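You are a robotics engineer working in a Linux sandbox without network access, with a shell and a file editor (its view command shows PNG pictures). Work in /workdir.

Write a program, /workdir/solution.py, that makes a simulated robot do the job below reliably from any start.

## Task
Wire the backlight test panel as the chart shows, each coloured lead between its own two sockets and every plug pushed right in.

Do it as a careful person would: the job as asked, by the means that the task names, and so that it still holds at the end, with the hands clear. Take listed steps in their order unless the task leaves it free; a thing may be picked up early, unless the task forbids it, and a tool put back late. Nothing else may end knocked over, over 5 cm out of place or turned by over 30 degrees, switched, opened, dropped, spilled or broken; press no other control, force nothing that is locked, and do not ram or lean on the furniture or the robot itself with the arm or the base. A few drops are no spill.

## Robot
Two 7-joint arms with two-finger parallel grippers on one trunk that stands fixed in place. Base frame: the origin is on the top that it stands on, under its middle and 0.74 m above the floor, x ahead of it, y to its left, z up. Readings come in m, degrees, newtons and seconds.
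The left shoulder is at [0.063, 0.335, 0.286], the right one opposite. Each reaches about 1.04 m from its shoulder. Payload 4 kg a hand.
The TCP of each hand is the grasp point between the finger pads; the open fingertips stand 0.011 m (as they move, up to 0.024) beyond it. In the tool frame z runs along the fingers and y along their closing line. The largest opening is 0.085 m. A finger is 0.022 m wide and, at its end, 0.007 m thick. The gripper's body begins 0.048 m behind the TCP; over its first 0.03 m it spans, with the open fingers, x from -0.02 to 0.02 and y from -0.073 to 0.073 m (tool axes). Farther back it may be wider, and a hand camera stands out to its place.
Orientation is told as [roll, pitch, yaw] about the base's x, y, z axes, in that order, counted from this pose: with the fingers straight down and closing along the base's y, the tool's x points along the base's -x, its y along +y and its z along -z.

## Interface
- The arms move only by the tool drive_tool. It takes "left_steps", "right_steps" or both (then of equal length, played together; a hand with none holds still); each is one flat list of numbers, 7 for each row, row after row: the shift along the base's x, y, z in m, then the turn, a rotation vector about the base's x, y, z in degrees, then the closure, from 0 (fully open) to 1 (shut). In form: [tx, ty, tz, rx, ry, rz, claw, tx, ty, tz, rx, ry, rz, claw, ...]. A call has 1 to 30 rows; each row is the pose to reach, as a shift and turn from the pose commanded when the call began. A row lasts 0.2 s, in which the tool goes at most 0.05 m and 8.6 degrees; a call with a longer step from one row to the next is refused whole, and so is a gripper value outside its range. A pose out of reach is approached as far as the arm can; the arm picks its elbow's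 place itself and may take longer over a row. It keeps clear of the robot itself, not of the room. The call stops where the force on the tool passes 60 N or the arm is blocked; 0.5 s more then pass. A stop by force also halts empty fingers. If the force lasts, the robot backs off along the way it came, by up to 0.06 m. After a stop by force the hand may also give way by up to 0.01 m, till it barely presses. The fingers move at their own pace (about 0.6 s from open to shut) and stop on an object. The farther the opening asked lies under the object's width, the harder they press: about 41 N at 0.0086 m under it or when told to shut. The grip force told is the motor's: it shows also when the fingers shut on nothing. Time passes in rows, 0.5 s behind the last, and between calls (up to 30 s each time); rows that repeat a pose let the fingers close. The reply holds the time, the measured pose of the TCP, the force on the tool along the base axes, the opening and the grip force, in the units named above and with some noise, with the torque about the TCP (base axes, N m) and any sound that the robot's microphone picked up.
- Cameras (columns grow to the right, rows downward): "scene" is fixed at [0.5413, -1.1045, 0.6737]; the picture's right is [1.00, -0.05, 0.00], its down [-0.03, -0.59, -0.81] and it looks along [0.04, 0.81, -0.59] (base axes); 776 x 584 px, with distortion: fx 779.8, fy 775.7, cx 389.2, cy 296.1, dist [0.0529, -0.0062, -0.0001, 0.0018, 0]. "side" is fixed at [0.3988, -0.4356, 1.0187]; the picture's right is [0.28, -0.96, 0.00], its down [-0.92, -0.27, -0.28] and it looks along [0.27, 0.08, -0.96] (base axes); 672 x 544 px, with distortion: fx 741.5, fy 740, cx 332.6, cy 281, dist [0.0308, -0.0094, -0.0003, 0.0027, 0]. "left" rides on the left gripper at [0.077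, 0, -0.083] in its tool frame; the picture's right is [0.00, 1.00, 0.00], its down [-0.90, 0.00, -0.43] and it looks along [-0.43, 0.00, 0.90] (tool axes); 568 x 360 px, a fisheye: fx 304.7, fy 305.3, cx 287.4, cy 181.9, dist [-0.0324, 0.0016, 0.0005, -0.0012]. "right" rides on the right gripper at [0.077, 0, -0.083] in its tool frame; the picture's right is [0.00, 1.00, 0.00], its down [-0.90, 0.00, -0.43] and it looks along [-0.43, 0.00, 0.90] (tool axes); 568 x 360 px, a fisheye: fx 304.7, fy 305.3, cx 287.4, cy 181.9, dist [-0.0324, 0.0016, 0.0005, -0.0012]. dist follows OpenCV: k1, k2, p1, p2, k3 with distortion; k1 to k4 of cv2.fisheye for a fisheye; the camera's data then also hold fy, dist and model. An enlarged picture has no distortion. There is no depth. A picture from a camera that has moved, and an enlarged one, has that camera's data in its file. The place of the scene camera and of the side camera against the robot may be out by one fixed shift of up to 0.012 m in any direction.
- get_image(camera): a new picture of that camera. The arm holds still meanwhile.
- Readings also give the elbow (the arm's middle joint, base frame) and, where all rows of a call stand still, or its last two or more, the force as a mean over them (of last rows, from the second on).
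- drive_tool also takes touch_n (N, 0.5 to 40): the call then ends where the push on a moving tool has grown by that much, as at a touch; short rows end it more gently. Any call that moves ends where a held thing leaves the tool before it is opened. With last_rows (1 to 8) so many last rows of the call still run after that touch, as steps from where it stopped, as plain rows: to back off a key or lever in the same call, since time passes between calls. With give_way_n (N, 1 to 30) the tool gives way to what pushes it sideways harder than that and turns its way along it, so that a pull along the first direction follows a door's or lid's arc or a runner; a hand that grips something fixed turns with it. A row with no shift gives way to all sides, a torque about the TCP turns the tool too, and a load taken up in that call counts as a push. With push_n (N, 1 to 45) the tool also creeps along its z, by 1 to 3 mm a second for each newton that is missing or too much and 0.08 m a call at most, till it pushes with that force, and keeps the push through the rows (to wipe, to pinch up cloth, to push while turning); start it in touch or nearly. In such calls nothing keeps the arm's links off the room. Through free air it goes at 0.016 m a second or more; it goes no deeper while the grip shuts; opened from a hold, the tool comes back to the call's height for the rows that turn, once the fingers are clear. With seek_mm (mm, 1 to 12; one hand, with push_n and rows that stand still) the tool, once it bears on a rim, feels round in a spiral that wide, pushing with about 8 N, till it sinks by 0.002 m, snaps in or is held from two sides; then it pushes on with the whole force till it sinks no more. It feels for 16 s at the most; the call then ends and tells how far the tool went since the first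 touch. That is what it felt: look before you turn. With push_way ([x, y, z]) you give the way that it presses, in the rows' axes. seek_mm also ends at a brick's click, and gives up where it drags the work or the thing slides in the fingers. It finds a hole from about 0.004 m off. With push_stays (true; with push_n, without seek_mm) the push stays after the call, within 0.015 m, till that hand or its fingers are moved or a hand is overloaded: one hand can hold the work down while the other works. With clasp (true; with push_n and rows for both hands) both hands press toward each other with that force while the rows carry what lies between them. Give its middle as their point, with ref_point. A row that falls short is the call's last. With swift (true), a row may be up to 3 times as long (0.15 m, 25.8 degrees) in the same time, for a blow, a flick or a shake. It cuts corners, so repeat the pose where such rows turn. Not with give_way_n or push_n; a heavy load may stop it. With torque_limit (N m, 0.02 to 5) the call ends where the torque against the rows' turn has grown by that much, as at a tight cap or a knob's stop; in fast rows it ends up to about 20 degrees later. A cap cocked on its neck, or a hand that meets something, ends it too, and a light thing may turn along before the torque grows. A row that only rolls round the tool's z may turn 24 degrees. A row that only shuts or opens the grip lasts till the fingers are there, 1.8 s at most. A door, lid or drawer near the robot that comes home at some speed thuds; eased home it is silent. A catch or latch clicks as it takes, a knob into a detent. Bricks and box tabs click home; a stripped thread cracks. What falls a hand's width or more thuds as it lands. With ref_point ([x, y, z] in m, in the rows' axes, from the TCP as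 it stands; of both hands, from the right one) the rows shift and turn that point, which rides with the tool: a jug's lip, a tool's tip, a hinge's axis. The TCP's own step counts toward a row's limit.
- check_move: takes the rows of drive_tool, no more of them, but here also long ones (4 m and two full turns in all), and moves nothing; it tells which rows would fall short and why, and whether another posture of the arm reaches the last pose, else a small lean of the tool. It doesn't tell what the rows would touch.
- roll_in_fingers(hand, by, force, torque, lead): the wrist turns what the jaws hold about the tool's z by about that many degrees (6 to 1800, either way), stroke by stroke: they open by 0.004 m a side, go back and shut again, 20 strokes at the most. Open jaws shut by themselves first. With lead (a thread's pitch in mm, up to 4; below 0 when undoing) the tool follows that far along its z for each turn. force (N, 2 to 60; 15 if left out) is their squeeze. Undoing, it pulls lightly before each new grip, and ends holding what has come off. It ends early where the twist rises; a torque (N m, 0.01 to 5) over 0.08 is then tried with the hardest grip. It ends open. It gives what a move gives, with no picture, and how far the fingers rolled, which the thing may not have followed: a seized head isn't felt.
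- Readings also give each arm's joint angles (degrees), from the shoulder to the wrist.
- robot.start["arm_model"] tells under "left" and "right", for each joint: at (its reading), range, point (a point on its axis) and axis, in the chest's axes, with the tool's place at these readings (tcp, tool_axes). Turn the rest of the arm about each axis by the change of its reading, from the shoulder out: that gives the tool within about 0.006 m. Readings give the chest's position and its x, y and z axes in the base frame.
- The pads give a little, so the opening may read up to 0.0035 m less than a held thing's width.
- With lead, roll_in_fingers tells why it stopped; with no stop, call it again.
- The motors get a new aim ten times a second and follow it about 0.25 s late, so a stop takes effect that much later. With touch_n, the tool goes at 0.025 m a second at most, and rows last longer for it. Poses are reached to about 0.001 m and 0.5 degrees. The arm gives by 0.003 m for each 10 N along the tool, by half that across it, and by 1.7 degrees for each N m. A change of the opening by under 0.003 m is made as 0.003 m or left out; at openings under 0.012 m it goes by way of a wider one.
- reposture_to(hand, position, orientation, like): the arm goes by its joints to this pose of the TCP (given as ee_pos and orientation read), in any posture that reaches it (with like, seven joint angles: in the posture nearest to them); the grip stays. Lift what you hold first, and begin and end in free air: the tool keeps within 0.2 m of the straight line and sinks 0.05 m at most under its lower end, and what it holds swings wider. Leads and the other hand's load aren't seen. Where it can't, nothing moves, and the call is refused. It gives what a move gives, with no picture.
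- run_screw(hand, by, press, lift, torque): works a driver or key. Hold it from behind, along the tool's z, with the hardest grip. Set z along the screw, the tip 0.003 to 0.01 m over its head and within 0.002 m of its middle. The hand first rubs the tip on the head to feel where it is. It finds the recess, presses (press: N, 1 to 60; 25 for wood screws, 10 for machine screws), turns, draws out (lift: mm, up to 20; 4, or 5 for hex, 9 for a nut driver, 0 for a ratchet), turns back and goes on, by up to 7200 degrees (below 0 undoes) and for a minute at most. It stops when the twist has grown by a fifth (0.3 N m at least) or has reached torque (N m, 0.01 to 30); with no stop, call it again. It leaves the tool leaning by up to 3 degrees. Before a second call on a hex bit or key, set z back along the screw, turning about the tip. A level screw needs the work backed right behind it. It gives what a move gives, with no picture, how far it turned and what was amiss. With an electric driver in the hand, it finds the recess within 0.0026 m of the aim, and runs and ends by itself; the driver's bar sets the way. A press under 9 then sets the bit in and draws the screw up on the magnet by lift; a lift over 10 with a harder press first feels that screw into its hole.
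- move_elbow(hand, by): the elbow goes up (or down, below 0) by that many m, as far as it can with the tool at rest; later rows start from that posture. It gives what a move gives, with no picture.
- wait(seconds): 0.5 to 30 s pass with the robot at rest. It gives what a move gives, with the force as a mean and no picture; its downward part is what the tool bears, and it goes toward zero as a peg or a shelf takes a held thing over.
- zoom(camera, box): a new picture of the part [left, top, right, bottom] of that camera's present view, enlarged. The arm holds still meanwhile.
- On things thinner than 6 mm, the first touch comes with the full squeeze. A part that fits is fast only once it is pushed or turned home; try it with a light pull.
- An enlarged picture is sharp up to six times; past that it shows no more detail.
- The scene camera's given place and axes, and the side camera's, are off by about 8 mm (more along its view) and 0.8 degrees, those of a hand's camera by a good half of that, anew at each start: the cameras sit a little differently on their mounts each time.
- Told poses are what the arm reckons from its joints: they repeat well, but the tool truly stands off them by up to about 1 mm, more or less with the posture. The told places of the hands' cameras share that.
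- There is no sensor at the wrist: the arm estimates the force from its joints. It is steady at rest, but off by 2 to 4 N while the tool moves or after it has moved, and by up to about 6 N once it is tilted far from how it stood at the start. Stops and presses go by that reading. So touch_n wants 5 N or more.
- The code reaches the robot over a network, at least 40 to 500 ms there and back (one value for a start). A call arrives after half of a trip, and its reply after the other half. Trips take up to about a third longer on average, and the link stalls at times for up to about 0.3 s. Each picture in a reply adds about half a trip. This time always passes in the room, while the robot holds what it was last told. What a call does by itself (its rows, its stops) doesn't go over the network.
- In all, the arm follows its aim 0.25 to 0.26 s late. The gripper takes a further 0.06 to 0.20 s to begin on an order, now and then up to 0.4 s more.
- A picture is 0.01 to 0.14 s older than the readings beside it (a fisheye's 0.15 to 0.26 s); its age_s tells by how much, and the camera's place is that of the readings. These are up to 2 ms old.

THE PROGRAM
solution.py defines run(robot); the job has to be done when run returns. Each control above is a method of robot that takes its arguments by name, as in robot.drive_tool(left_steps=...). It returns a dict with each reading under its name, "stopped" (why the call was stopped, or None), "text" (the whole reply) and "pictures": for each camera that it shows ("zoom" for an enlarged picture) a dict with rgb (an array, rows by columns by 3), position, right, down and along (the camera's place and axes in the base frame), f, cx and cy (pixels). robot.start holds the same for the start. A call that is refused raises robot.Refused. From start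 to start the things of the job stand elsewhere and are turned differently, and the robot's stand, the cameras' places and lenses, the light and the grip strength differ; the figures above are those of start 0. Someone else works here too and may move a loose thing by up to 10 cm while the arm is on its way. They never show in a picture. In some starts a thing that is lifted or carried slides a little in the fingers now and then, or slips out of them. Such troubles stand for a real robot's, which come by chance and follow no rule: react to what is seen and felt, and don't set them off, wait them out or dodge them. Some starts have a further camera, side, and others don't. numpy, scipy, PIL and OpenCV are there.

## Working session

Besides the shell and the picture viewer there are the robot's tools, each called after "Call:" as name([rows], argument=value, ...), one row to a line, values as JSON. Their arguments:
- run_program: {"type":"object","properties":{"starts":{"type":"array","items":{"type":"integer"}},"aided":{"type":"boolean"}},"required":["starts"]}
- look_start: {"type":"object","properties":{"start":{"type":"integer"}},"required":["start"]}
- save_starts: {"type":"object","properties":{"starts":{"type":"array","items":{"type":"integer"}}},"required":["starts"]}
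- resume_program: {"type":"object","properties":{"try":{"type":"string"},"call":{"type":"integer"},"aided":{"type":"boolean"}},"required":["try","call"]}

Start 0 reads:
t: 0.0
left_ee_pos: [0.5434, -0.0075, 0.295]
left_orientation: [0.0, -0.1, 0.0]
left_contact_force: [0.0, 0.0, 0.0]
left_ft_torque: [0.0, 0.0, 0.0]
left_opening: 0.0853
left_grasp_force: 0.1
left_joint angles: [27.8, 42.1, -18.0, 48.6, 12.0, 90.6, 138.8]
left_elbow: [0.311, 0.2041, 0.5991]
right_ee_pos: [0.37, -0.5505, 0.3435]
right_orientation: [0.0, 0.0, 0.0]
right_contact_force: [0.0, 0.0, 0.0]
right_ft_torque: [0.0, 0.0, 0.0]
right_opening: 0.0853
right_grasp_force: 0.1
right_joint angles: [-15.0, 9.6, 25.0, 89.9, -4.1, 81.4, -139.7]
right_elbow: [0.1288, -0.3551, 0.7]
chest position: [0.0001, 0.0002, 0.2857]
chest axes: [[1.0, 0.0, 0.0], [0.0, 1.0, 0.0], [0.0, 0.0, 1.0]]
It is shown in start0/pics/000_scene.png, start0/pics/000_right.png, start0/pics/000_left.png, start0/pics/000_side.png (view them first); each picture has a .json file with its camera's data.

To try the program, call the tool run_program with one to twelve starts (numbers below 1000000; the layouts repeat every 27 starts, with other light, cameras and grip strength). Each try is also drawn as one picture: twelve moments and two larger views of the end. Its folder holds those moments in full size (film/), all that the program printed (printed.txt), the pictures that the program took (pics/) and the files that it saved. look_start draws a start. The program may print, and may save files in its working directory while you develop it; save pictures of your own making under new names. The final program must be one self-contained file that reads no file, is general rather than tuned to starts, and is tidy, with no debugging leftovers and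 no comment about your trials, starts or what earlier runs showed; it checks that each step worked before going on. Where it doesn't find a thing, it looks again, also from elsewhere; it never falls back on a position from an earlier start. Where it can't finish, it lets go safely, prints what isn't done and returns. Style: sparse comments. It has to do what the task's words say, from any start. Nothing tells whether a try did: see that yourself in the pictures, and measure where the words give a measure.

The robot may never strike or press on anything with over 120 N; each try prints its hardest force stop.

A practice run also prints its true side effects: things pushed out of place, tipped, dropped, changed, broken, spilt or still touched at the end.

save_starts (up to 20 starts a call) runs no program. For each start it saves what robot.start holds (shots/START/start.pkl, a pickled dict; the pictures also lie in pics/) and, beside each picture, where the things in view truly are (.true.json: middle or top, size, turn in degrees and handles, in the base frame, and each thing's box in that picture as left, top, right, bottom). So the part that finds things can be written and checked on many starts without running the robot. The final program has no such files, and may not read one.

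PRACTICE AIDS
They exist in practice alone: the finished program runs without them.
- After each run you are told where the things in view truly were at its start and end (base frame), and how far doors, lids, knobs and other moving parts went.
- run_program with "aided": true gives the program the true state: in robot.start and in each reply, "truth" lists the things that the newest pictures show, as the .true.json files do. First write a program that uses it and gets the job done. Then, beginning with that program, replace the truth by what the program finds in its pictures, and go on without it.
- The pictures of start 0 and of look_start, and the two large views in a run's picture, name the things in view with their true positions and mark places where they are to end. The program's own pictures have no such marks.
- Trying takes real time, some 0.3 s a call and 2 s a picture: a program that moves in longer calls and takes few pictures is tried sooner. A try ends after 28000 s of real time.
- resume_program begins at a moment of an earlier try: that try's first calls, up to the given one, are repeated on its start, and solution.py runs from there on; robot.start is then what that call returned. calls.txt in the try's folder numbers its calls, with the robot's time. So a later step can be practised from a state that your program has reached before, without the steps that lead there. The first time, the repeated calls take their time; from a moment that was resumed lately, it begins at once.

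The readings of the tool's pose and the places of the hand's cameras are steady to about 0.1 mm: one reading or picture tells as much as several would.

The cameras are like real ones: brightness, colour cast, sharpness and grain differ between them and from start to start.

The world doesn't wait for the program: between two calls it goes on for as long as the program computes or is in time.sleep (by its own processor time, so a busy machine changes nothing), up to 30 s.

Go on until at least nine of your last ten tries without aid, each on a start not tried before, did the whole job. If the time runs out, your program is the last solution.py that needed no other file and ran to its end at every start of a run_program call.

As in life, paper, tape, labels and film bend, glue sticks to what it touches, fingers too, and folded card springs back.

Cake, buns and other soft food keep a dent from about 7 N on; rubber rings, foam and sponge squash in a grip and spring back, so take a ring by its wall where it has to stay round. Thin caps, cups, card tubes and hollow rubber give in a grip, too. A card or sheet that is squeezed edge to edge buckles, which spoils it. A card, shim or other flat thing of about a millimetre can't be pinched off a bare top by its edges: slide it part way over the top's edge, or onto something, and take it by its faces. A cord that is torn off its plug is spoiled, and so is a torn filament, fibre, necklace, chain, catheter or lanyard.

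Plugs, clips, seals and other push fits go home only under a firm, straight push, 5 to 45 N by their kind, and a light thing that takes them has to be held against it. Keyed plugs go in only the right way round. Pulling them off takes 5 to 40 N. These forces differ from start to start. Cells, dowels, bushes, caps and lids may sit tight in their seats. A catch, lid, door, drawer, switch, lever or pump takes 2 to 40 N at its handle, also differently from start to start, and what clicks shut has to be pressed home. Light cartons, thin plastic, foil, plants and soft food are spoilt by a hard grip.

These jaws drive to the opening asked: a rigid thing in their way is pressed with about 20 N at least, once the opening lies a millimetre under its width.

```bash
cd /workdir; ls -laR . | head -50; cat start0/pics/*.json; nproc; free -g; python3 -c "import cv2, scipy, numpy; print(cv2.__version__, scipy.__version__, numpy.__version__)"
```

```text
.:
total 16
drwxr-xr-x  4 agent agent 4096 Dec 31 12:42 .
drwxr-xr-x 22 root  root  4096 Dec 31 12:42 ..
drwxr-xr-x  2 agent agent 4096 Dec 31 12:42 pics
drwxr-xr-x  3 agent agent 4096 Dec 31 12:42 start0

./pics:
total 8
drwxr-xr-x 2 agent agent 4096 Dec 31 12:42 .
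drwxr-xr-x 4 agent agent 4096 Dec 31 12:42 ..

./start0:
total 12
drwxr-xr-x 3 agent agent 4096 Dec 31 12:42 .
drwxr-xr-x 4 agent agent 4096 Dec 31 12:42 ..
drwxr-xr-x 2 agent agent 4096 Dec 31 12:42 pics

./start0/pics:
total 1808
drwxr-xr-x 2 agent agent   4096 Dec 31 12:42 .
drwxr-xr-x 3 agent agent   4096 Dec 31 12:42 ..
-rw-r--r-- 1 agent agent    275 Jan  1  1970 000_left.json
-rw-r--r-- 1 agent agent 294074 Jan  1  1970 000_left.png
-rw-r--r-- 1 agent agent    272 Jan  1  1970 000_right.json
-rw-r--r-- 1 agent agent 317453 Jan  1  1970 000_right.png
-rw-r--r-- 1 agent agent    278 Jan  1  1970 000_scene.json
-rw-r--r-- 1 agent agent 625880 Jan  1  1970 000_scene.png
-rw-r--r-- 1 agent agent    278 Jan  1  1970 000_side.json
-rw-r--r-- 1 agent agent 583934 Jan  1  1970 000_side.png
{"position": [0.4658, -0.0075, 0.3785], "right": [0.0012, 1.0, -0.0015], "down": [0.9021, -0.0005, 0.4315], "along": [0.4315, -0.0019, -0.9021], "f": 304.7, "cx": 287.4, "cy": 181.9, "fy": 305.3, "dist": [-0.0324, 0.0016, 0.0005, -0.0012], "model": "fisheye", "age_s": 0.171}{"position": [0.2927, -0.5506, 0.4256], "right": [0.002, 1.0, -0.0012], "down": [0.9024, -0.0012, 0.431], "along": [0.431, -0.0019, -0.9024], "f": 304.7, "cx": 287.4, "cy": 181.9, "fy": 305.3, "dist": [-0.0324, 0.0016, 0.0005, -0.0012], "model": "fisheye", "age_s": 0.184}{"position": [0.5413, -1.1045, 0.6737], "right": [0.9986, -0.0537, 0.0], "down": [-0.0317, -0.5891, -0.8074], "along": [0.0433, 0.8063, -0.5899], "f": 779.8, "cx": 389.2, "cy": 296.1, "fy": 775.7, "dist": [0.0529, -0.0062, -0.0001, 0.0018, 0], "model": "radial", "age_s": 0.115}{"position": [0.3988, -0.4356, 1.0187], "right": [0.2816, -0.9595, 0.0], "down": [-0.9214, -0.2704, -0.2791], "along": [0.2678, 0.0786, -0.9603], "f": 741.5, "cx": 332.6, "cy":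 281.0, "fy": 740.0, "dist": [0.0308, -0.0094, -0.0003, 0.0027, 0], "model": "radial", "age_s": 0.084}2
               total        used        free      shared  buff/cache   available
Mem:               3           0           3           0           0           3
Swap:              0           0           0
4.12.0 1.16.1 2.3.5
```

View /workdir/start0/pics/000_scene.png

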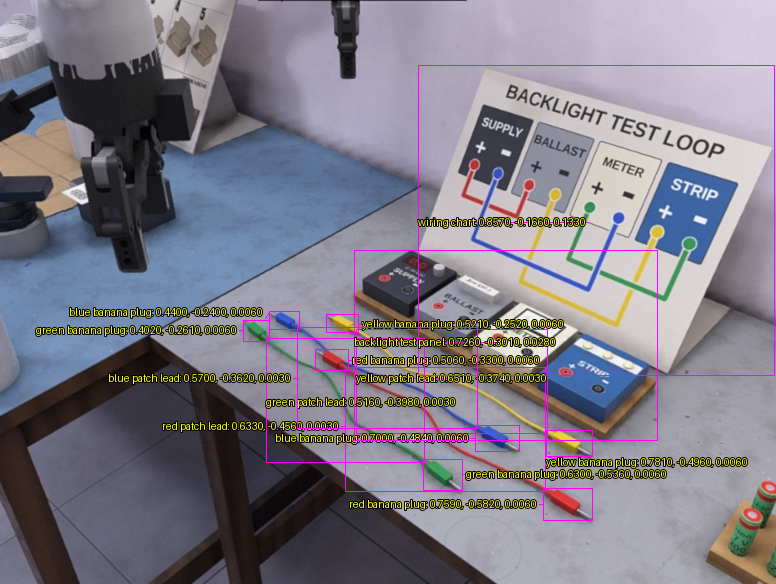

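View /workdir/start0/pics/000_side.png

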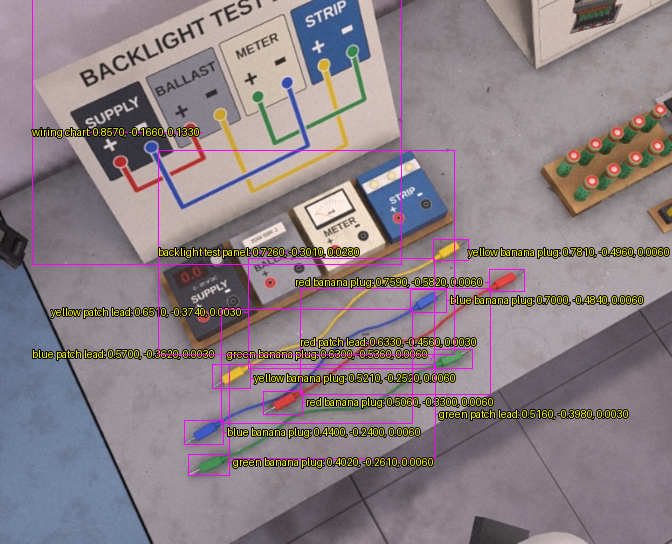

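View /workdir/start0/pics/000_left.png

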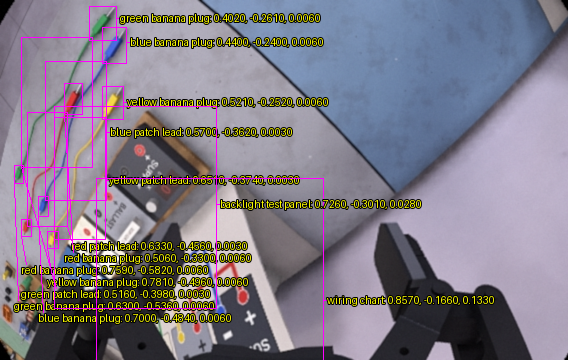

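View /workdir/start0/pics/000_right.png

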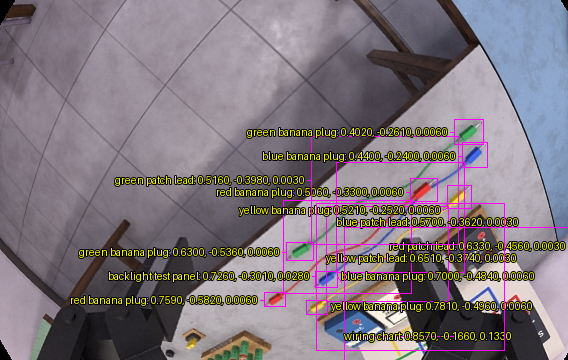

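Call:
save_starts(starts=[0,1,2,3,4,5,6,7,8,9,10,11,12,13,14,15])

```text
shots/0: start.pkl, pics/000_scene.true.json, pics/000_right.true.json, pics/000_left.true.json, pics/000_side.true.json
shots/1: start.pkl, pics/000_scene.true.json, pics/000_right.true.json, pics/000_left.true.json, pics/000_side.true.json
shots/2: start.pkl, pics/000_scene.true.json, pics/000_right.true.json, pics/000_left.true.json, pics/000_side.true.json
shots/3: start.pkl, pics/000_scene.true.json, pics/000_right.true.json, pics/000_left.true.json, pics/000_side.true.json
shots/4: start.pkl, pics/000_scene.true.json, pics/000_right.true.json, pics/000_left.true.json, pics/000_side.true.json
shots/5: start.pkl, pics/000_scene.true.json, pics/000_right.true.json, pics/000_left.true.json, pics/000_side.true.json
shots/6: start.pkl, pics/000_scene.true.json, pics/000_right.true.json, pics/000_left.true.json, pics/000_side.true.json
shots/7: start.pkl, pics/000_scene.true.json, pics/000_right.true.json, pics/000_left.true.json, pics/000_side.true.json
shots/8: start.pkl, pics/000_scene.true.json, pics/000_right.true.json, pics/000_left.true.json, pics/000_side.true.json
shots/9: start.pkl, pics/000_scene.true.json, pics/000_right.true.json, pics/000_left.true.json, pics/000_side.true.json
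shots/10: start.pkl, pics/000_scene.true.json, pics/000_right.true.json, pics/000_left.true.json, pics/000_side.true.json
shots/11: start.pkl, pics/000_scene.true.json, pics/000_right.true.json, pics/000_left.true.json, pics/000_side.true.json
shots/12: start.pkl, pics/000_scene.true.json, pics/000_right.true.json, pics/000_left.true.json, pics/000_side.true.json
shots/13: start.pkl, pics/000_scene.true.json, pics/000_right.true.json, pics/000_left.true.json, pics/000_side.true.json
shots/14: start.pkl, pics/000_scene.true.json, pics/000_right.true.json, pics/000_left.true.json, pics/000_side.true.json
shots/15: start.pkl, pics/000_scene.true.json, pics/000_right.true.json, pics/000_left.true.json, pics/000_side.true.json
```

Call:
save_starts(starts=[16,17,18,19,20,21,22,23,24,25,26])

```text
shots/16: start.pkl, pics/000_scene.true.json, pics/000_right.true.json, pics/000_left.true.json, pics/000_side.true.json
shots/17: start.pkl, pics/000_scene.true.json, pics/000_right.true.json, pics/000_left.true.json, pics/000_side.true.json
shots/18: start.pkl, pics/000_scene.true.json, pics/000_right.true.json, pics/000_left.true.json, pics/000_side.true.json
shots/19: start.pkl, pics/000_scene.true.json, pics/000_right.true.json, pics/000_left.true.json, pics/000_side.true.json
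shots/20: start.pkl, pics/000_scene.true.json, pics/000_right.true.json, pics/000_left.true.json, pics/000_side.true.json
shots/21: start.pkl, pics/000_scene.true.json, pics/000_right.true.json, pics/000_left.true.json, pics/000_side.true.json
shots/22: start.pkl, pics/000_scene.true.json, pics/000_right.true.json, pics/000_left.true.json, pics/000_side.true.json
shots/23: start.pkl, pics/000_scene.true.json, pics/000_right.true.json, pics/000_left.true.json, pics/000_side.true.json
shots/24: start.pkl, pics/000_scene.true.json, pics/000_right.true.json, pics/000_left.true.json, pics/000_side.true.json
shots/25: start.pkl, pics/000_scene.true.json, pics/000_right.true.json, pics/000_left.true.json, pics/000_side.true.json
shots/26: start.pkl, pics/000_scene.true.json, pics/000_right.true.json, pics/000_left.true.json, pics/000_side.true.json
```

```bash
cd /workdir; ls shots shots/0 shots/0/pics; cat shots/0/pics/000_scene.true.json; python3 -c "
import pickle
d=pickle.load(open('shots/0/start.pkl','rb'))
for k,v in d.items():
    if k=='pictures':
        for c,p in v.items(): print(c,{a:(b if a!='rgb' else b.shape) for a,b in p.items()})
    else: print(k,repr(v))
"
```

```text
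shots:
0
1
10
11
12
13
14
15
16
17
18
19
2
20
21
22
23
24
25
26
3
4
5
6
7
8
9

shots/0:
pics
start.pkl

shots/0/pics:
000_left.json
000_left.png
000_left.true.json
000_right.json
000_right.png
000_right.true.json
000_scene.json
000_scene.png
000_scene.true.json
000_side.json
000_side.png
000_side.true.json
{"time_s": 0.0, "things": [{"name": "red patch lead", "centre": [0.633, -0.456, 0.003], "corners": [[0.74, -0.564, 0.006], [0.74, -0.564, 0.006], [0.525, -0.348, 0.006], [0.525, -0.348, 0.006]], "top_z": 0.006, "box": [345, 367, 545, 491]}, {"name": "red banana plug", "centre": [0.506, -0.33, 0.006], "size": [0.012, 0.012, 0.057], "yaw": 121.0, "tilt": 90, "foot_top_z": [0.0, 0.012], "box": [315, 349, 348, 370]}, {"name": "red banana plug", "centre": [0.759, -0.582, 0.006], "size": [0.012, 0.012, 0.057], "yaw": 126.0, "tilt": 90, "foot_top_z": [0.0, 0.012], "box": [543, 488, 592, 520]}, {"name": "yellow patch lead", "centre": [0.651, -0.374, 0.003], "corners": [[0.54, -0.27, 0.006], [0.762, -0.478, 0.006], [0.762, -0.478, 0.006], [0.54, -0.27, 0.006]], "top_z": 0.006, "box": [356, 329, 547, 433]}, {"name": "yellow banana plug", "centre": [0.521, -0.252, 0.006], "size": [0.012, 0.012, 0.057], "yaw": 155.0, "tilt": 90, "foot_top_z": [0.0, 0.012], "box": [326, 314, 358, 332]}, {"name": "yellow banana plug", "centre": [0.781, -0.496, 0.006], "size": [0.012, 0.012, 0.057], "yaw": 162.0, "tilt": 90, "foot_top_z": [0.0, 0.012], "box": [546, 430, 592, 456]}, {"name": "green patch lead", "centre": [0.516, -0.398, 0.003], "corners": [[0.613, -0.515, 0.006], [0.613, -0.515, 0.006], [0.419, -0.281, 0.006], [0.419, -0.281, 0.006]], "top_z": 0.006, "box": [266, 338, 424, 462]}, {"name": "green banana plug", "centre": [0.402, -0.261, 0.006], "size": [0.012, 0.012, 0.057], "yaw": 116.0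, "tilt": 90, "foot_top_z": [0.0, 0.012], "box": [243, 320, 269, 341]}, {"name": "green banana plug", "centre": [0.63, -0.536, 0.006], "size": [0.012, 0.012, 0.057], "yaw": 111.0, "tilt": 90, "foot_top_z": [0.0, 0.012], "box": [423, 459, 462, 490]}, {"name": "blue patch lead", "centre": [0.57, -0.362, 0.003], "corners": [[0.459, -0.258, 0.006], [0.681, -0.466, 0.006], [0.681, -0.466, 0.006], [0.459, -0.258, 0.006]], "top_z": 0.006, "box": [297, 327, 477, 428]}, {"name": "blue banana plug", "centre": [0.44, -0.24, 0.006], "size": [0.012, 0.012, 0.057], "yaw": 161.0, "tilt": 90, "foot_top_z": [0.0, 0.012], "box": [269, 311, 299, 329]}, {"name": "blue banana plug", "centre": [0.7, -0.484, 0.006], "size": [0.012, 0.012, 0.057], "yaw": 169.0, "tilt": 90, "foot_top_z": [0.0, 0.012], "box": [475, 425, 519, 451]}, {"name": "wiring chart", "centre": [0.857, -0.166, 0.133], "size": [0.42, 0.193, 0.265], "yaw": -46.0, "tilt": 0, "foot_top_z": [0.0, 0.265], "box": [418, 65, 774, 375]}, {"name": "backlight test panel", "centre": [0.726, -0.301, 0.028], "size": [0.41, 0.124, 0.056], "yaw": -46.0, "tilt": 0, "foot_top_z": [0.0, 0.056], "box": [354, 250, 657, 440]}]}stopped None
text 't: 0.0\nleft_ee_pos: [0.5434, -0.0075, 0.295]\nleft_orientation: [0.0, -0.1, 0.0]\nleft_contact_force: [0.0, 0.0, 0.0]\nleft_ft_torque: [0.0, 0.0, 0.0]\nleft_opening: 0.0853\nleft_grasp_force: 0.1\nleft_joint angles: [27.8, 42.1, -18.0, 48.6, 12.0, 90.6, 138.8]\nleft_elbow: [0.311, 0.2041, 0.5991]\nright_ee_pos: [0.37, -0.5505, 0.3435]\nright_orientation: [0.0, 0.0, 0.0]\nright_contact_force: [0.0, 0.0, 0.0]\nright_ft_torque: [0.0, 0.0, 0.0]\nright_opening: 0.0853\nright_grasp_force: 0.1\nright_joint angles: [-15.0, 9.6, 25.0, 89.9, -4.1, 81.4, -139.7]\nright_elbow: [0.1288, -0.3551, 0.7]\nchest position: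 [0.0001, 0.0002, 0.2857]\nchest axes: [[1.0, 0.0, 0.0], [0.0, 1.0, 0.0], [0.0, 0.0, 1.0]]'
t 0.0
left_ee_pos [0.5434, -0.0075, 0.295]
left_orientation [0.0, -0.1, 0.0]
left_contact_force [0.0, 0.0, 0.0]
left_ft_torque [0.0, 0.0, 0.0]
left_opening 0.0853
left_grasp_force 0.1
left_joint angles [27.8, 42.1, -18.0, 48.6, 12.0, 90.6, 138.8]
left_elbow [0.311, 0.2041, 0.5991]
right_ee_pos [0.37, -0.5505, 0.3435]
right_orientation [0.0, 0.0, 0.0]
right_contact_force [0.0, 0.0, 0.0]
right_ft_torque [0.0, 0.0, 0.0]
right_opening 0.0853
right_grasp_force 0.1
right_joint angles [-15.0, 9.6, 25.0, 89.9, -4.1, 81.4, -139.7]
right_elbow [0.1288, -0.3551, 0.7]
chest position [0.0001, 0.0002, 0.2857]
chest axes [[1.0, 0.0, 0.0], [0.0, 1.0, 0.0], [0.0, 0.0, 1.0]]
scene {'position': array([ 0.5413, -1.1045,  0.6737]), 'right': array([ 0.9986, -0.0537,  0.    ]), 'down': array([-0.0317, -0.5891, -0.8074]), 'along': array([ 0.0433,  0.8063, -0.5899]), 'f': 779.8, 'cx': 389.2, 'cy': 296.1, 'fy': 775.7, 'dist': array([ 0.0529, -0.0062, -0.0001,  0.0018,  0.    ]), 'model': 'radial', 'age_s': 0.115, 'rgb': (584, 776, 3)}
right {'position': array([ 0.2927, -0.5506,  0.4256]), 'right': array([ 0.002 ,  1.    , -0.0012]), 'down': array([ 0.9024, -0.0012,  0.431 ]), 'along': array([ 0.431 , -0.0019, -0.9024]), 'f': 304.7, 'cx': 287.4, 'cy': 181.9, 'fy': 305.3, 'dist': array([-0.0324,  0.0016,  0.0005, -0.0012]), 'model': 'fisheye', 'age_s': 0.184, 'rgb': (360, 568, 3)}
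left {'position': array([ 0.4658, -0.0075,  0.3785]), 'right': array([ 0.0012,  1.    , -0.0015]), 'down': array([ 9.021e-01, -5.000e-04,  4.315e-01]), 'along': array([ 0.4315, -0.0019, -0.9021]), 'f': 304.7, 'cx': 287.4, 'cy': 181.9, 'fy': 305.3, 'dist': array([-0.0324,  0.0016,  0.0005, -0.0012]), 'model': 'fisheye', 'age_s': 0.171, 'rgb': (360, 568, 3)}
side {'position': array([ 0.3988, -0.4356,  1.0187]), 'right': array([ 0.2816, -0.9595,  0.    ]), 'down': array([-0.9214, -0.2704, -0.2791]), 'along': array([ 0.2678,  0.0786, -0.9603]), 'f': 741.5, 'cx': 332.6, 'cy': 281.0, 'fy': 740.0, 'dist': array([ 0.0308, -0.0094, -0.0003,  0.0027,  0.    ]), 'model': 'radial', 'age_s': 0.084, 'rgb': (544, 672, 3)}
arm_model {'left': {'at': [27.78, 42.09, -17.97, 48.64, 11.97, 90.63, 138.81], 'range': [[-175.0, 175.0], [-126.0, 126.0], [-175.0, 175.0], [2.0, 145.0], [-175.0, 175.0], [-117.0, 117.0], [-175.0, 175.0]], 'point': [[0.06, 0.33, -0.1283], [0.0625, 0.3348, 0.0], [0.1902, 0.2747, 0.1562], [0.3109, 0.2043, 0.3136], [0.4636, 0.0624, 0.3174], [0.5433, -0.0075, 0.3187], [0.5433, -0.0076, 0.1512]], 'axis': [[0.0, 0.0, -1.0], [0.4661, 0.8848, 0.0], [0.593, -0.3124, 0.7421], [0.6459, 0.7349, -0.2068], [0.7527, -0.6582, 0.0119], [0.6583, 0.7528, 0.0006], [0.0011, -0.0002, -1.0]], 'slides': [False, False, False, False, False, False, False], 'tcp': [0.5435, -0.0076, 0.0092], 'tool_axes': [[-1.0, -0.0004, -0.0011], [-0.0004, 1.0, -0.0002], [0.0011, -0.0002, -1.0]]}, 'right': {'at': [-15.0, 9.56, 25.04, 89.91, -4.09, 81.42, -139.67], 'range': [[-175.0, 175.0], [-126.0, 126.0], [-175.0, 175.0], [2.0, 145.0], [-175.0, 175.0], [-117.0, 117.0], [-175.0, 175.0]], 'point': [[0.06, -0.33, -0.1283], [0.0586, -0.3352, 0.0], [0.0907, -0.3504, 0.2075], [0.1285, -0.3545, 0.4145], [0.2897, -0.4831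, 0.383], [0.3697, -0.5508, 0.3672], [0.3698, -0.5506, 0.1998]], 'axis': [[0.0, 0.0, 1.0], [0.2587, 0.9659, 0.0], [-0.1605, 0.043, -0.9861], [0.6376, 0.7671, -0.0703], [-0.7537, 0.6401, 0.1489], [0.6474, 0.7622, 0.0001], [-0.0003, 0.0001, 1.0]], 'slides': [False, False, False, False, False, False, False], 'tcp': [0.3699, -0.5506, 0.0577], 'tool_axes': [[-1.0, 0.0003, -0.0003], [0.0003, 1.0, -0.0001], [0.0003, -0.0001, -1.0]]}}
```

```bash
cd /workdir; mkdir -p dev out; cat > dev/summ.py <<'E'
import pickle,json,numpy as np,cv2,os
for s in range(27):
    d=pickle.load(open(f'shots/{s}/start.pkl','rb'))
    T=json.load(open(f'shots/{s}/pics/000_scene.true.json'))['things']
    p=[t for t in T if 'panel' in t['name']][0]; c=[t for t in T if 'chart' in t['name']][0]
    pl=[t for t in T if 'plug' in t['name']]
    print(s,list(d['pictures']),'panel',p['centre'],p['size'],p['yaw'],'chart',c['centre'],c['size'],c['yaw'],len(pl),sorted({t['name'].split()[0] for t in pl}))
    print('    L',d['left_ee_pos'],d['left_orientation'],'R',d['right_ee_pos'],d['right_orientation'],'chest',d['chest position'],'scene',d['pictures']['scene']['position'],d['pictures']['scene']['rgb'].shape,d['pictures']['left']['rgb'].shape,d['pictures']['left'].get('model'),d['pictures']['left']['f'])
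    oth=[t['name'] for t in T if not any(k in t['name'] for k in('plug','lead','chart','panel'))]
    if oth: print('   other',oth)
for k in range(3):
    ims=[]
    for s in range(k*9,k*9+9):
        d=pickle.load(open(f'shots/{s}/start.pkl','rb'))
        im=cv2.resize(d['pictures']['scene']['rgb'][:,:,::-1],(660,496),interpolation=cv2.INTER_AREA)
        cv2.putText(im,str(s),(5,25),0,0.9,(0,255,255),2); ims.append(im)
    cv2.imwrite(f'out/m{k}.jpg',np.vstack([np.hstack(ims[i*3:i*3+3]) for i in range(3)]))
E
python3 dev/summ.py
```

```text
0 ['scene', 'right', 'left', 'side'] panel [0.726, -0.301, 0.028] [0.41, 0.124, 0.056] -46.0 chart [0.857, -0.166, 0.133] [0.42, 0.193, 0.265] -46.0 8 ['blue', 'green', 'red', 'yellow']
    L [0.5434, -0.0075, 0.295] [0.0, -0.1, 0.0] R [0.37, -0.5505, 0.3435] [0.0, 0.0, 0.0] chest [0.0001, 0.0002, 0.2857] scene [ 0.5413 -1.1045  0.6737] (584, 776, 3) (360, 568, 3) fisheye 304.7Traceback (most recent call last):
  File "/workdir/dev/summ.py", line 5, in <module>
    p=[t for t in T if 'panel' in t['name']][0]; c=[t for t in T if 'chart' in t['name']][0]
      ~~~~~~~~~~~~~~~~~~~~~~~~~~~~~~~~~~~~~~^^^
IndexError: list index out of range
```

View /workdir/out/m0.jpg

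```text
The path /workdir/out/m0.jpg does not exist. Please provide a valid path.
```

```bash
cd /workdir; python3 - <<'E'
import json
for s in range(27):
    T=json.load(open(f'shots/{s}/pics/000_scene.true.json'))['things']
    print(s,[t['name'] for t in T if 'plug' not in t['name']])
E
```

```text
0 ['red patch lead', 'yellow patch lead', 'green patch lead', 'blue patch lead', 'wiring chart', 'backlight test panel']
1 ['red patch lead', 'yellow patch lead', 'green patch lead', 'blue patch lead']
2 ['red patch lead', 'yellow patch lead', 'green patch lead', 'blue patch lead']
3 ['red patch lead', 'yellow patch lead', 'green patch lead', 'blue patch lead', 'backlight test panel']
4 ['red patch lead', 'yellow patch lead', 'green patch lead', 'blue patch lead', 'wiring chart', 'backlight test panel']
5 ['red patch lead', 'yellow patch lead', 'green patch lead', 'blue patch lead']
6 ['red patch lead', 'yellow patch lead', 'green patch lead', 'blue patch lead']
7 ['red patch lead', 'yellow patch lead', 'green patch lead', 'blue patch lead']
8 ['red patch lead', 'yellow patch lead', 'green patch lead', 'blue patch lead', 'wiring chart', 'backlight test panel']
9 ['red patch lead', 'yellow patch lead', 'green patch lead', 'blue patch lead']
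10 ['red patch lead', 'yellow patch lead', 'green patch lead', 'blue patch lead', 'wiring chart', 'backlight test panel']
11 ['red patch lead', 'yellow patch lead', 'green patch lead', 'blue patch lead', 'backlight test panel']
12 ['red patch lead', 'yellow patch lead', 'green patch lead', 'blue patch lead', 'wiring chart', 'backlight test panel']
13 ['red patch lead', 'yellow patch lead', 'green patch lead', 'blue patch lead', 'wiring chart', 'backlight test panel']
14 ['red patch lead', 'yellow patch lead', 'green patch lead', 'blue patch lead', 'backlight test panel']
15 ['red patch lead', 'yellow patch lead', 'green patch lead', 'blue patch lead']
16 ['red patch lead', 'yellow patch lead', 'green patch lead', 'blue patch lead']
17 ['red patch lead', 'yellow patch lead', 'green patch lead', 'blue patch lead']
18 ['red patch lead', 'yellow patch lead', 'green patch lead', 'blue patch lead', 'backlight test panel']
19 ['red patch lead', 'yellow patch lead', 'green patch lead', 'blue patch lead', 'wiring chart', 'backlight test panel']
20 ['red patch lead', 'yellow patch lead', 'green patch lead', 'blue patch lead']
21 ['red patch lead', 'yellow patch lead', 'green patch lead', 'blue patch lead', 'backlight test panel']
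22 ['red patch lead', 'yellow patch lead', 'green patch lead', 'blue patch lead', 'backlight test panel']
23 ['red patch lead', 'yellow patch lead', 'green patch lead', 'blue patch lead', 'wiring chart', 'backlight test panel']
24 ['red patch lead', 'yellow patch lead', 'green patch lead', 'blue patch lead']
25 ['red patch lead', 'yellow patch lead', 'green patch lead', 'blue patch lead', 'backlight test panel', 'wiring chart']
26 ['red patch lead', 'yellow patch lead', 'green patch lead', 'blue patch lead', 'backlight test panel']
```

```bash
cd /workdir; cat > dev/summ.py <<'E'
import pickle,json,numpy as np,cv2,os,glob
def truth(s):
    T={}
    for f in glob.glob(f'shots/{s}/pics/*.true.json'):
        for t in json.load(open(f))['things']:
            T[(t['name'],tuple(t['centre']))]=t
    return list(T.values())
if __name__=='__main__':
  for s in range(27):
    d=pickle.load(open(f'shots/{s}/start.pkl','rb'))
    T=truth(s)
    p=[(t['centre'],t['size'],t['yaw']) for t in T if 'panel' in t['name']]; c=[(t['centre'],t['size'],t['yaw']) for t in T if 'chart' in t['name']]
    pl=[t for t in T if 'plug' in t['name']]
    print(s,len(d['pictures']),'panel',p,'chart',c,len(pl))
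    print('    L',d['left_ee_pos'],'R',d['right_ee_pos'],'chest',d['chest position'][2],'scene',d['pictures']['scene']['position'],d['pictures']['left']['f'])
  for k in range(3):
    ims=[]
    for s in range(k*9,k*9+9):
        d=pickle.load(open(f'shots/{s}/start.pkl','rb'))
        im=cv2.resize(d['pictures']['scene']['rgb'][:,:,::-1],(660,496),interpolation=cv2.INTER_AREA)
        cv2.putText(im,str(s),(5,25),0,0.9,(0,255,255),2); ims.append(im)
    cv2.imwrite(f'out/m{k}.jpg',np.vstack([np.hstack(ims[i*3:i*3+3]) for i in range(3)]))
E
python3 dev/summ.py
```

```text
0 4 panel [([0.726, -0.301, 0.028], [0.41, 0.124, 0.056], -46.0)] chart [([0.857, -0.166, 0.133], [0.42, 0.193, 0.265], -46.0)] 8
    L [0.5434, -0.0075, 0.295] R [0.37, -0.5505, 0.3435] chest 0.2857 scene [ 0.5413 -1.1045  0.6737] 304.7
1 4 panel [] chart [] 8
    L [0.4595, -0.0044, 0.3602] R [0.4113, -0.4704, 0.2922] chest 0.2859 scene [ 0.648  -1.0109  0.8058] 304.7
2 4 panel [] chart [] 8
    L [0.4571, -0.0498, 0.3613] R [0.4341, -0.6149, 0.2809] chest 0.2859 scene [ 0.5675 -1.1672  0.7287] 304.7
3 4 panel [([0.711, -0.271, 0.028], [0.41, 0.124, 0.056], -45.0)] chart [] 8
    L [0.4592, -0.0312, 0.361] R [0.4802, -0.5114, 0.3156] chest 0.2858 scene [ 0.643  -1.051   0.7036] 304.7
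4 4 panel [([0.715, -0.281, 0.028], [0.41, 0.124, 0.056], -45.0)] chart [([0.839, -0.148, 0.133], [0.42, 0.193, 0.265], -44.0)] 8
    L [0.54, -0.0597, 0.3275] R [0.4712, -0.5537, 0.3097] chest 0.2858 scene [ 0.0294 -0.1772  0.7539] 304.7
5 4 panel [] chart [] 8
    L [0.3728, -0.0495, 0.2715] R [0.4215, -0.4642, 0.3348] chest 0.2855 scene [ 0.5235 -1.0431  0.6627] 304.7
6 4 panel [] chart [] 8
    L [0.4586, -0.0306, 0.3612] R [0.4242, -0.621, 0.2906] chest 0.2858 scene [-0.0847 -0.1314  0.6889] 304.7
7 4 panel [] chart [] 8
    L [0.4587, -0.0369, 0.3619] R [0.3876, -0.5578, 0.3083] chest 0.2857 scene [ 0.702  -1.0893  0.6769] 304.7
8 4 panel [([0.744, -0.312, 0.028], [0.41, 0.124, 0.056], -45.0)] chart [([0.831, -0.14, 0.133], [0.42, 0.193, 0.265], -44.0)] 8
    L [0.5429, -0.0224, 0.2814] R [0.38, -0.5836, 0.2618] chest 0.2856 scene [ 0.7282 -0.9736  0.774 ] 304.7
9 4 panel [] chart [] 8
    L [0.4581, -0.0414, 0.3619] R [0.3717, -0.57, 0.3158] chest 0.2857 scene [-0.0238 -0.1055  0.7399] 304.7
10 4 panel [([0.711, -0.342, 0.028], [0.41, 0.124, 0.056], -46.0)] chart [([0.85, -0.228, 0.133], [0.42, 0.193, 0.265], -46.0)] 8
    L [0.5403, -0.0574, 0.2908] R [0.4026, -0.4805, 0.3416] chest 0.2859 scene [ 0.7665 -0.953   0.8388] 304.7
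11 4 panel [([0.718, -0.343, 0.028], [0.41, 0.124, 0.056], -45.0)] chart [] 8
    L [0.3716, -0.0581, 0.3397] R [0.4824, -0.504, 0.3361] chest 0.2858 scene [ 0.6474 -1.0247  0.7531] 304.7
12 4 panel [([0.712, -0.358, 0.028], [0.41, 0.124, 0.056], -45.0)] chart [([0.792, -0.173, 0.133], [0.42, 0.193, 0.265], -44.0)] 8
    L [0.5392, -0.0675, 0.3106] R [0.4156, -0.4434, 0.3307] chest 0.2859 scene [ 0.6299 -1.1018  0.7897] 304.7
13 4 panel [([0.711, -0.362, 0.028], [0.41, 0.124, 0.056], -44.0)] chart [([0.841, -0.231, 0.133], [0.42, 0.193, 0.265], -47.0)] 8
    L [0.5384, -0.0743, 0.3054] R [0.3669, -0.5084, 0.337] chest 0.2858 scene [ 0.5839 -1.2059  0.6668] 304.7
14 4 panel [([0.714, -0.281, 0.028], [0.41, 0.124, 0.056], -43.0)] chart [] 8
    L [0.4585, -0.0249, 0.3609] R [0.4397, -0.4984, 0.2774] chest 0.2858 scene [ 0.6552 -1.128   0.6039] 304.7
15 4 panel [] chart [] 8
    L [0.4575, -0.0462, 0.3627] R [0.4687, -0.5787, 0.3193] chest 0.2858 scene [-0.0316 -0.0859  0.704 ] 304.7
16 4 panel [] chart [] 8
    L [0.3726, -0.0534, 0.2817] R [0.4326, -0.5544, 0.3375] chest 0.2858 scene [-0.0559 -0.0538  0.6497] 304.7
17 4 panel [] chart [] 8
    L [0.4597, -0.0185, 0.3617] R [0.3854, -0.4951, 0.3057] chest 0.2859 scene [ 0.5602 -0.9004  0.8232] 304.7
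18 4 panel [([0.698, -0.275, 0.028], [0.41, 0.124, 0.056], -46.0)] chart [] 8
    L [0.4592, -0.0128, 0.3611] R [0.4335, -0.4529, 0.2724] chest 0.2859 scene [ 0.565  -0.9295  0.8769] 304.7
19 4 panel [([0.712, -0.287, 0.028], [0.41, 0.124, 0.056], -47.0)] chart [([0.837, -0.153, 0.133], [0.42, 0.193, 0.265], -45.0)] 8
    L [0.5418, -0.042, 0.2876] R [0.4117, -0.5085, 0.3436] chest 0.2858 scene [ 0.1474 -0.1709  0.8535] 304.7
20 4 panel [] chart [] 8
    L [0.3695, -0.0691, 0.3581] R [0.4317, -0.6163, 0.2604] chest 0.2858 scene [ 0.0601 -0.1774  0.8654] 304.7
21 4 panel [([0.703, -0.271, 0.028], [0.41, 0.124, 0.056], -45.0)] chart [] 8
    L [0.4539, -0.0766, 0.3612] R [0.414, -0.4462, 0.2955] chest 0.2858 scene [ 0.0079 -0.0283  0.673 ] 304.7
22 4 panel [([0.687, -0.259, 0.028], [0.41, 0.124, 0.056], -45.0)] chart [] 8
    L [0.4575, -0.0473, 0.3619] R [0.5228, -0.5574, 0.2558] chest 0.2857 scene [ 0.9142 -1.1706  0.3972] 304.7
23 4 panel [([0.735, -0.31, 0.028], [0.41, 0.124, 0.056], -46.0)] chart [([0.796, -0.115, 0.133], [0.42, 0.193, 0.265], -46.0)] 8
    L [0.5435, -0.004, 0.2888] R [0.4075, -0.4761, 0.3095] chest 0.2857 scene [ 0.5165 -1.0684  0.7117] 304.7
24 4 panel [] chart [] 8
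    L [0.3743, -0.0365, 0.2661] R [0.1647, -0.6536, 0.3207] chest 0.2859 scene [ 0.2386 -0.6129  1.0796] 304.7
25 4 panel [([0.718, -0.272, 0.028], [0.41, 0.124, 0.056], -45.0)] chart [([0.837, -0.153, 0.133], [0.42, 0.193, 0.265], -45.0)] 8
    L [0.4513, -0.0896, 0.3056] R [0.4538, -0.6004, 0.2757] chest 0.2858 scene [-0.0111 -0.1659  0.6804] 304.7
26 4 panel [([0.708, -0.279, 0.028], [0.41, 0.124, 0.056], -47.0)] chart [] 8
    L [0.4564, -0.0601, 0.3616] R [0.4769, -0.5068, 0.2613] chest 0.2858 scene [ 0.6185 -0.9415  0.7589] 304.7
```

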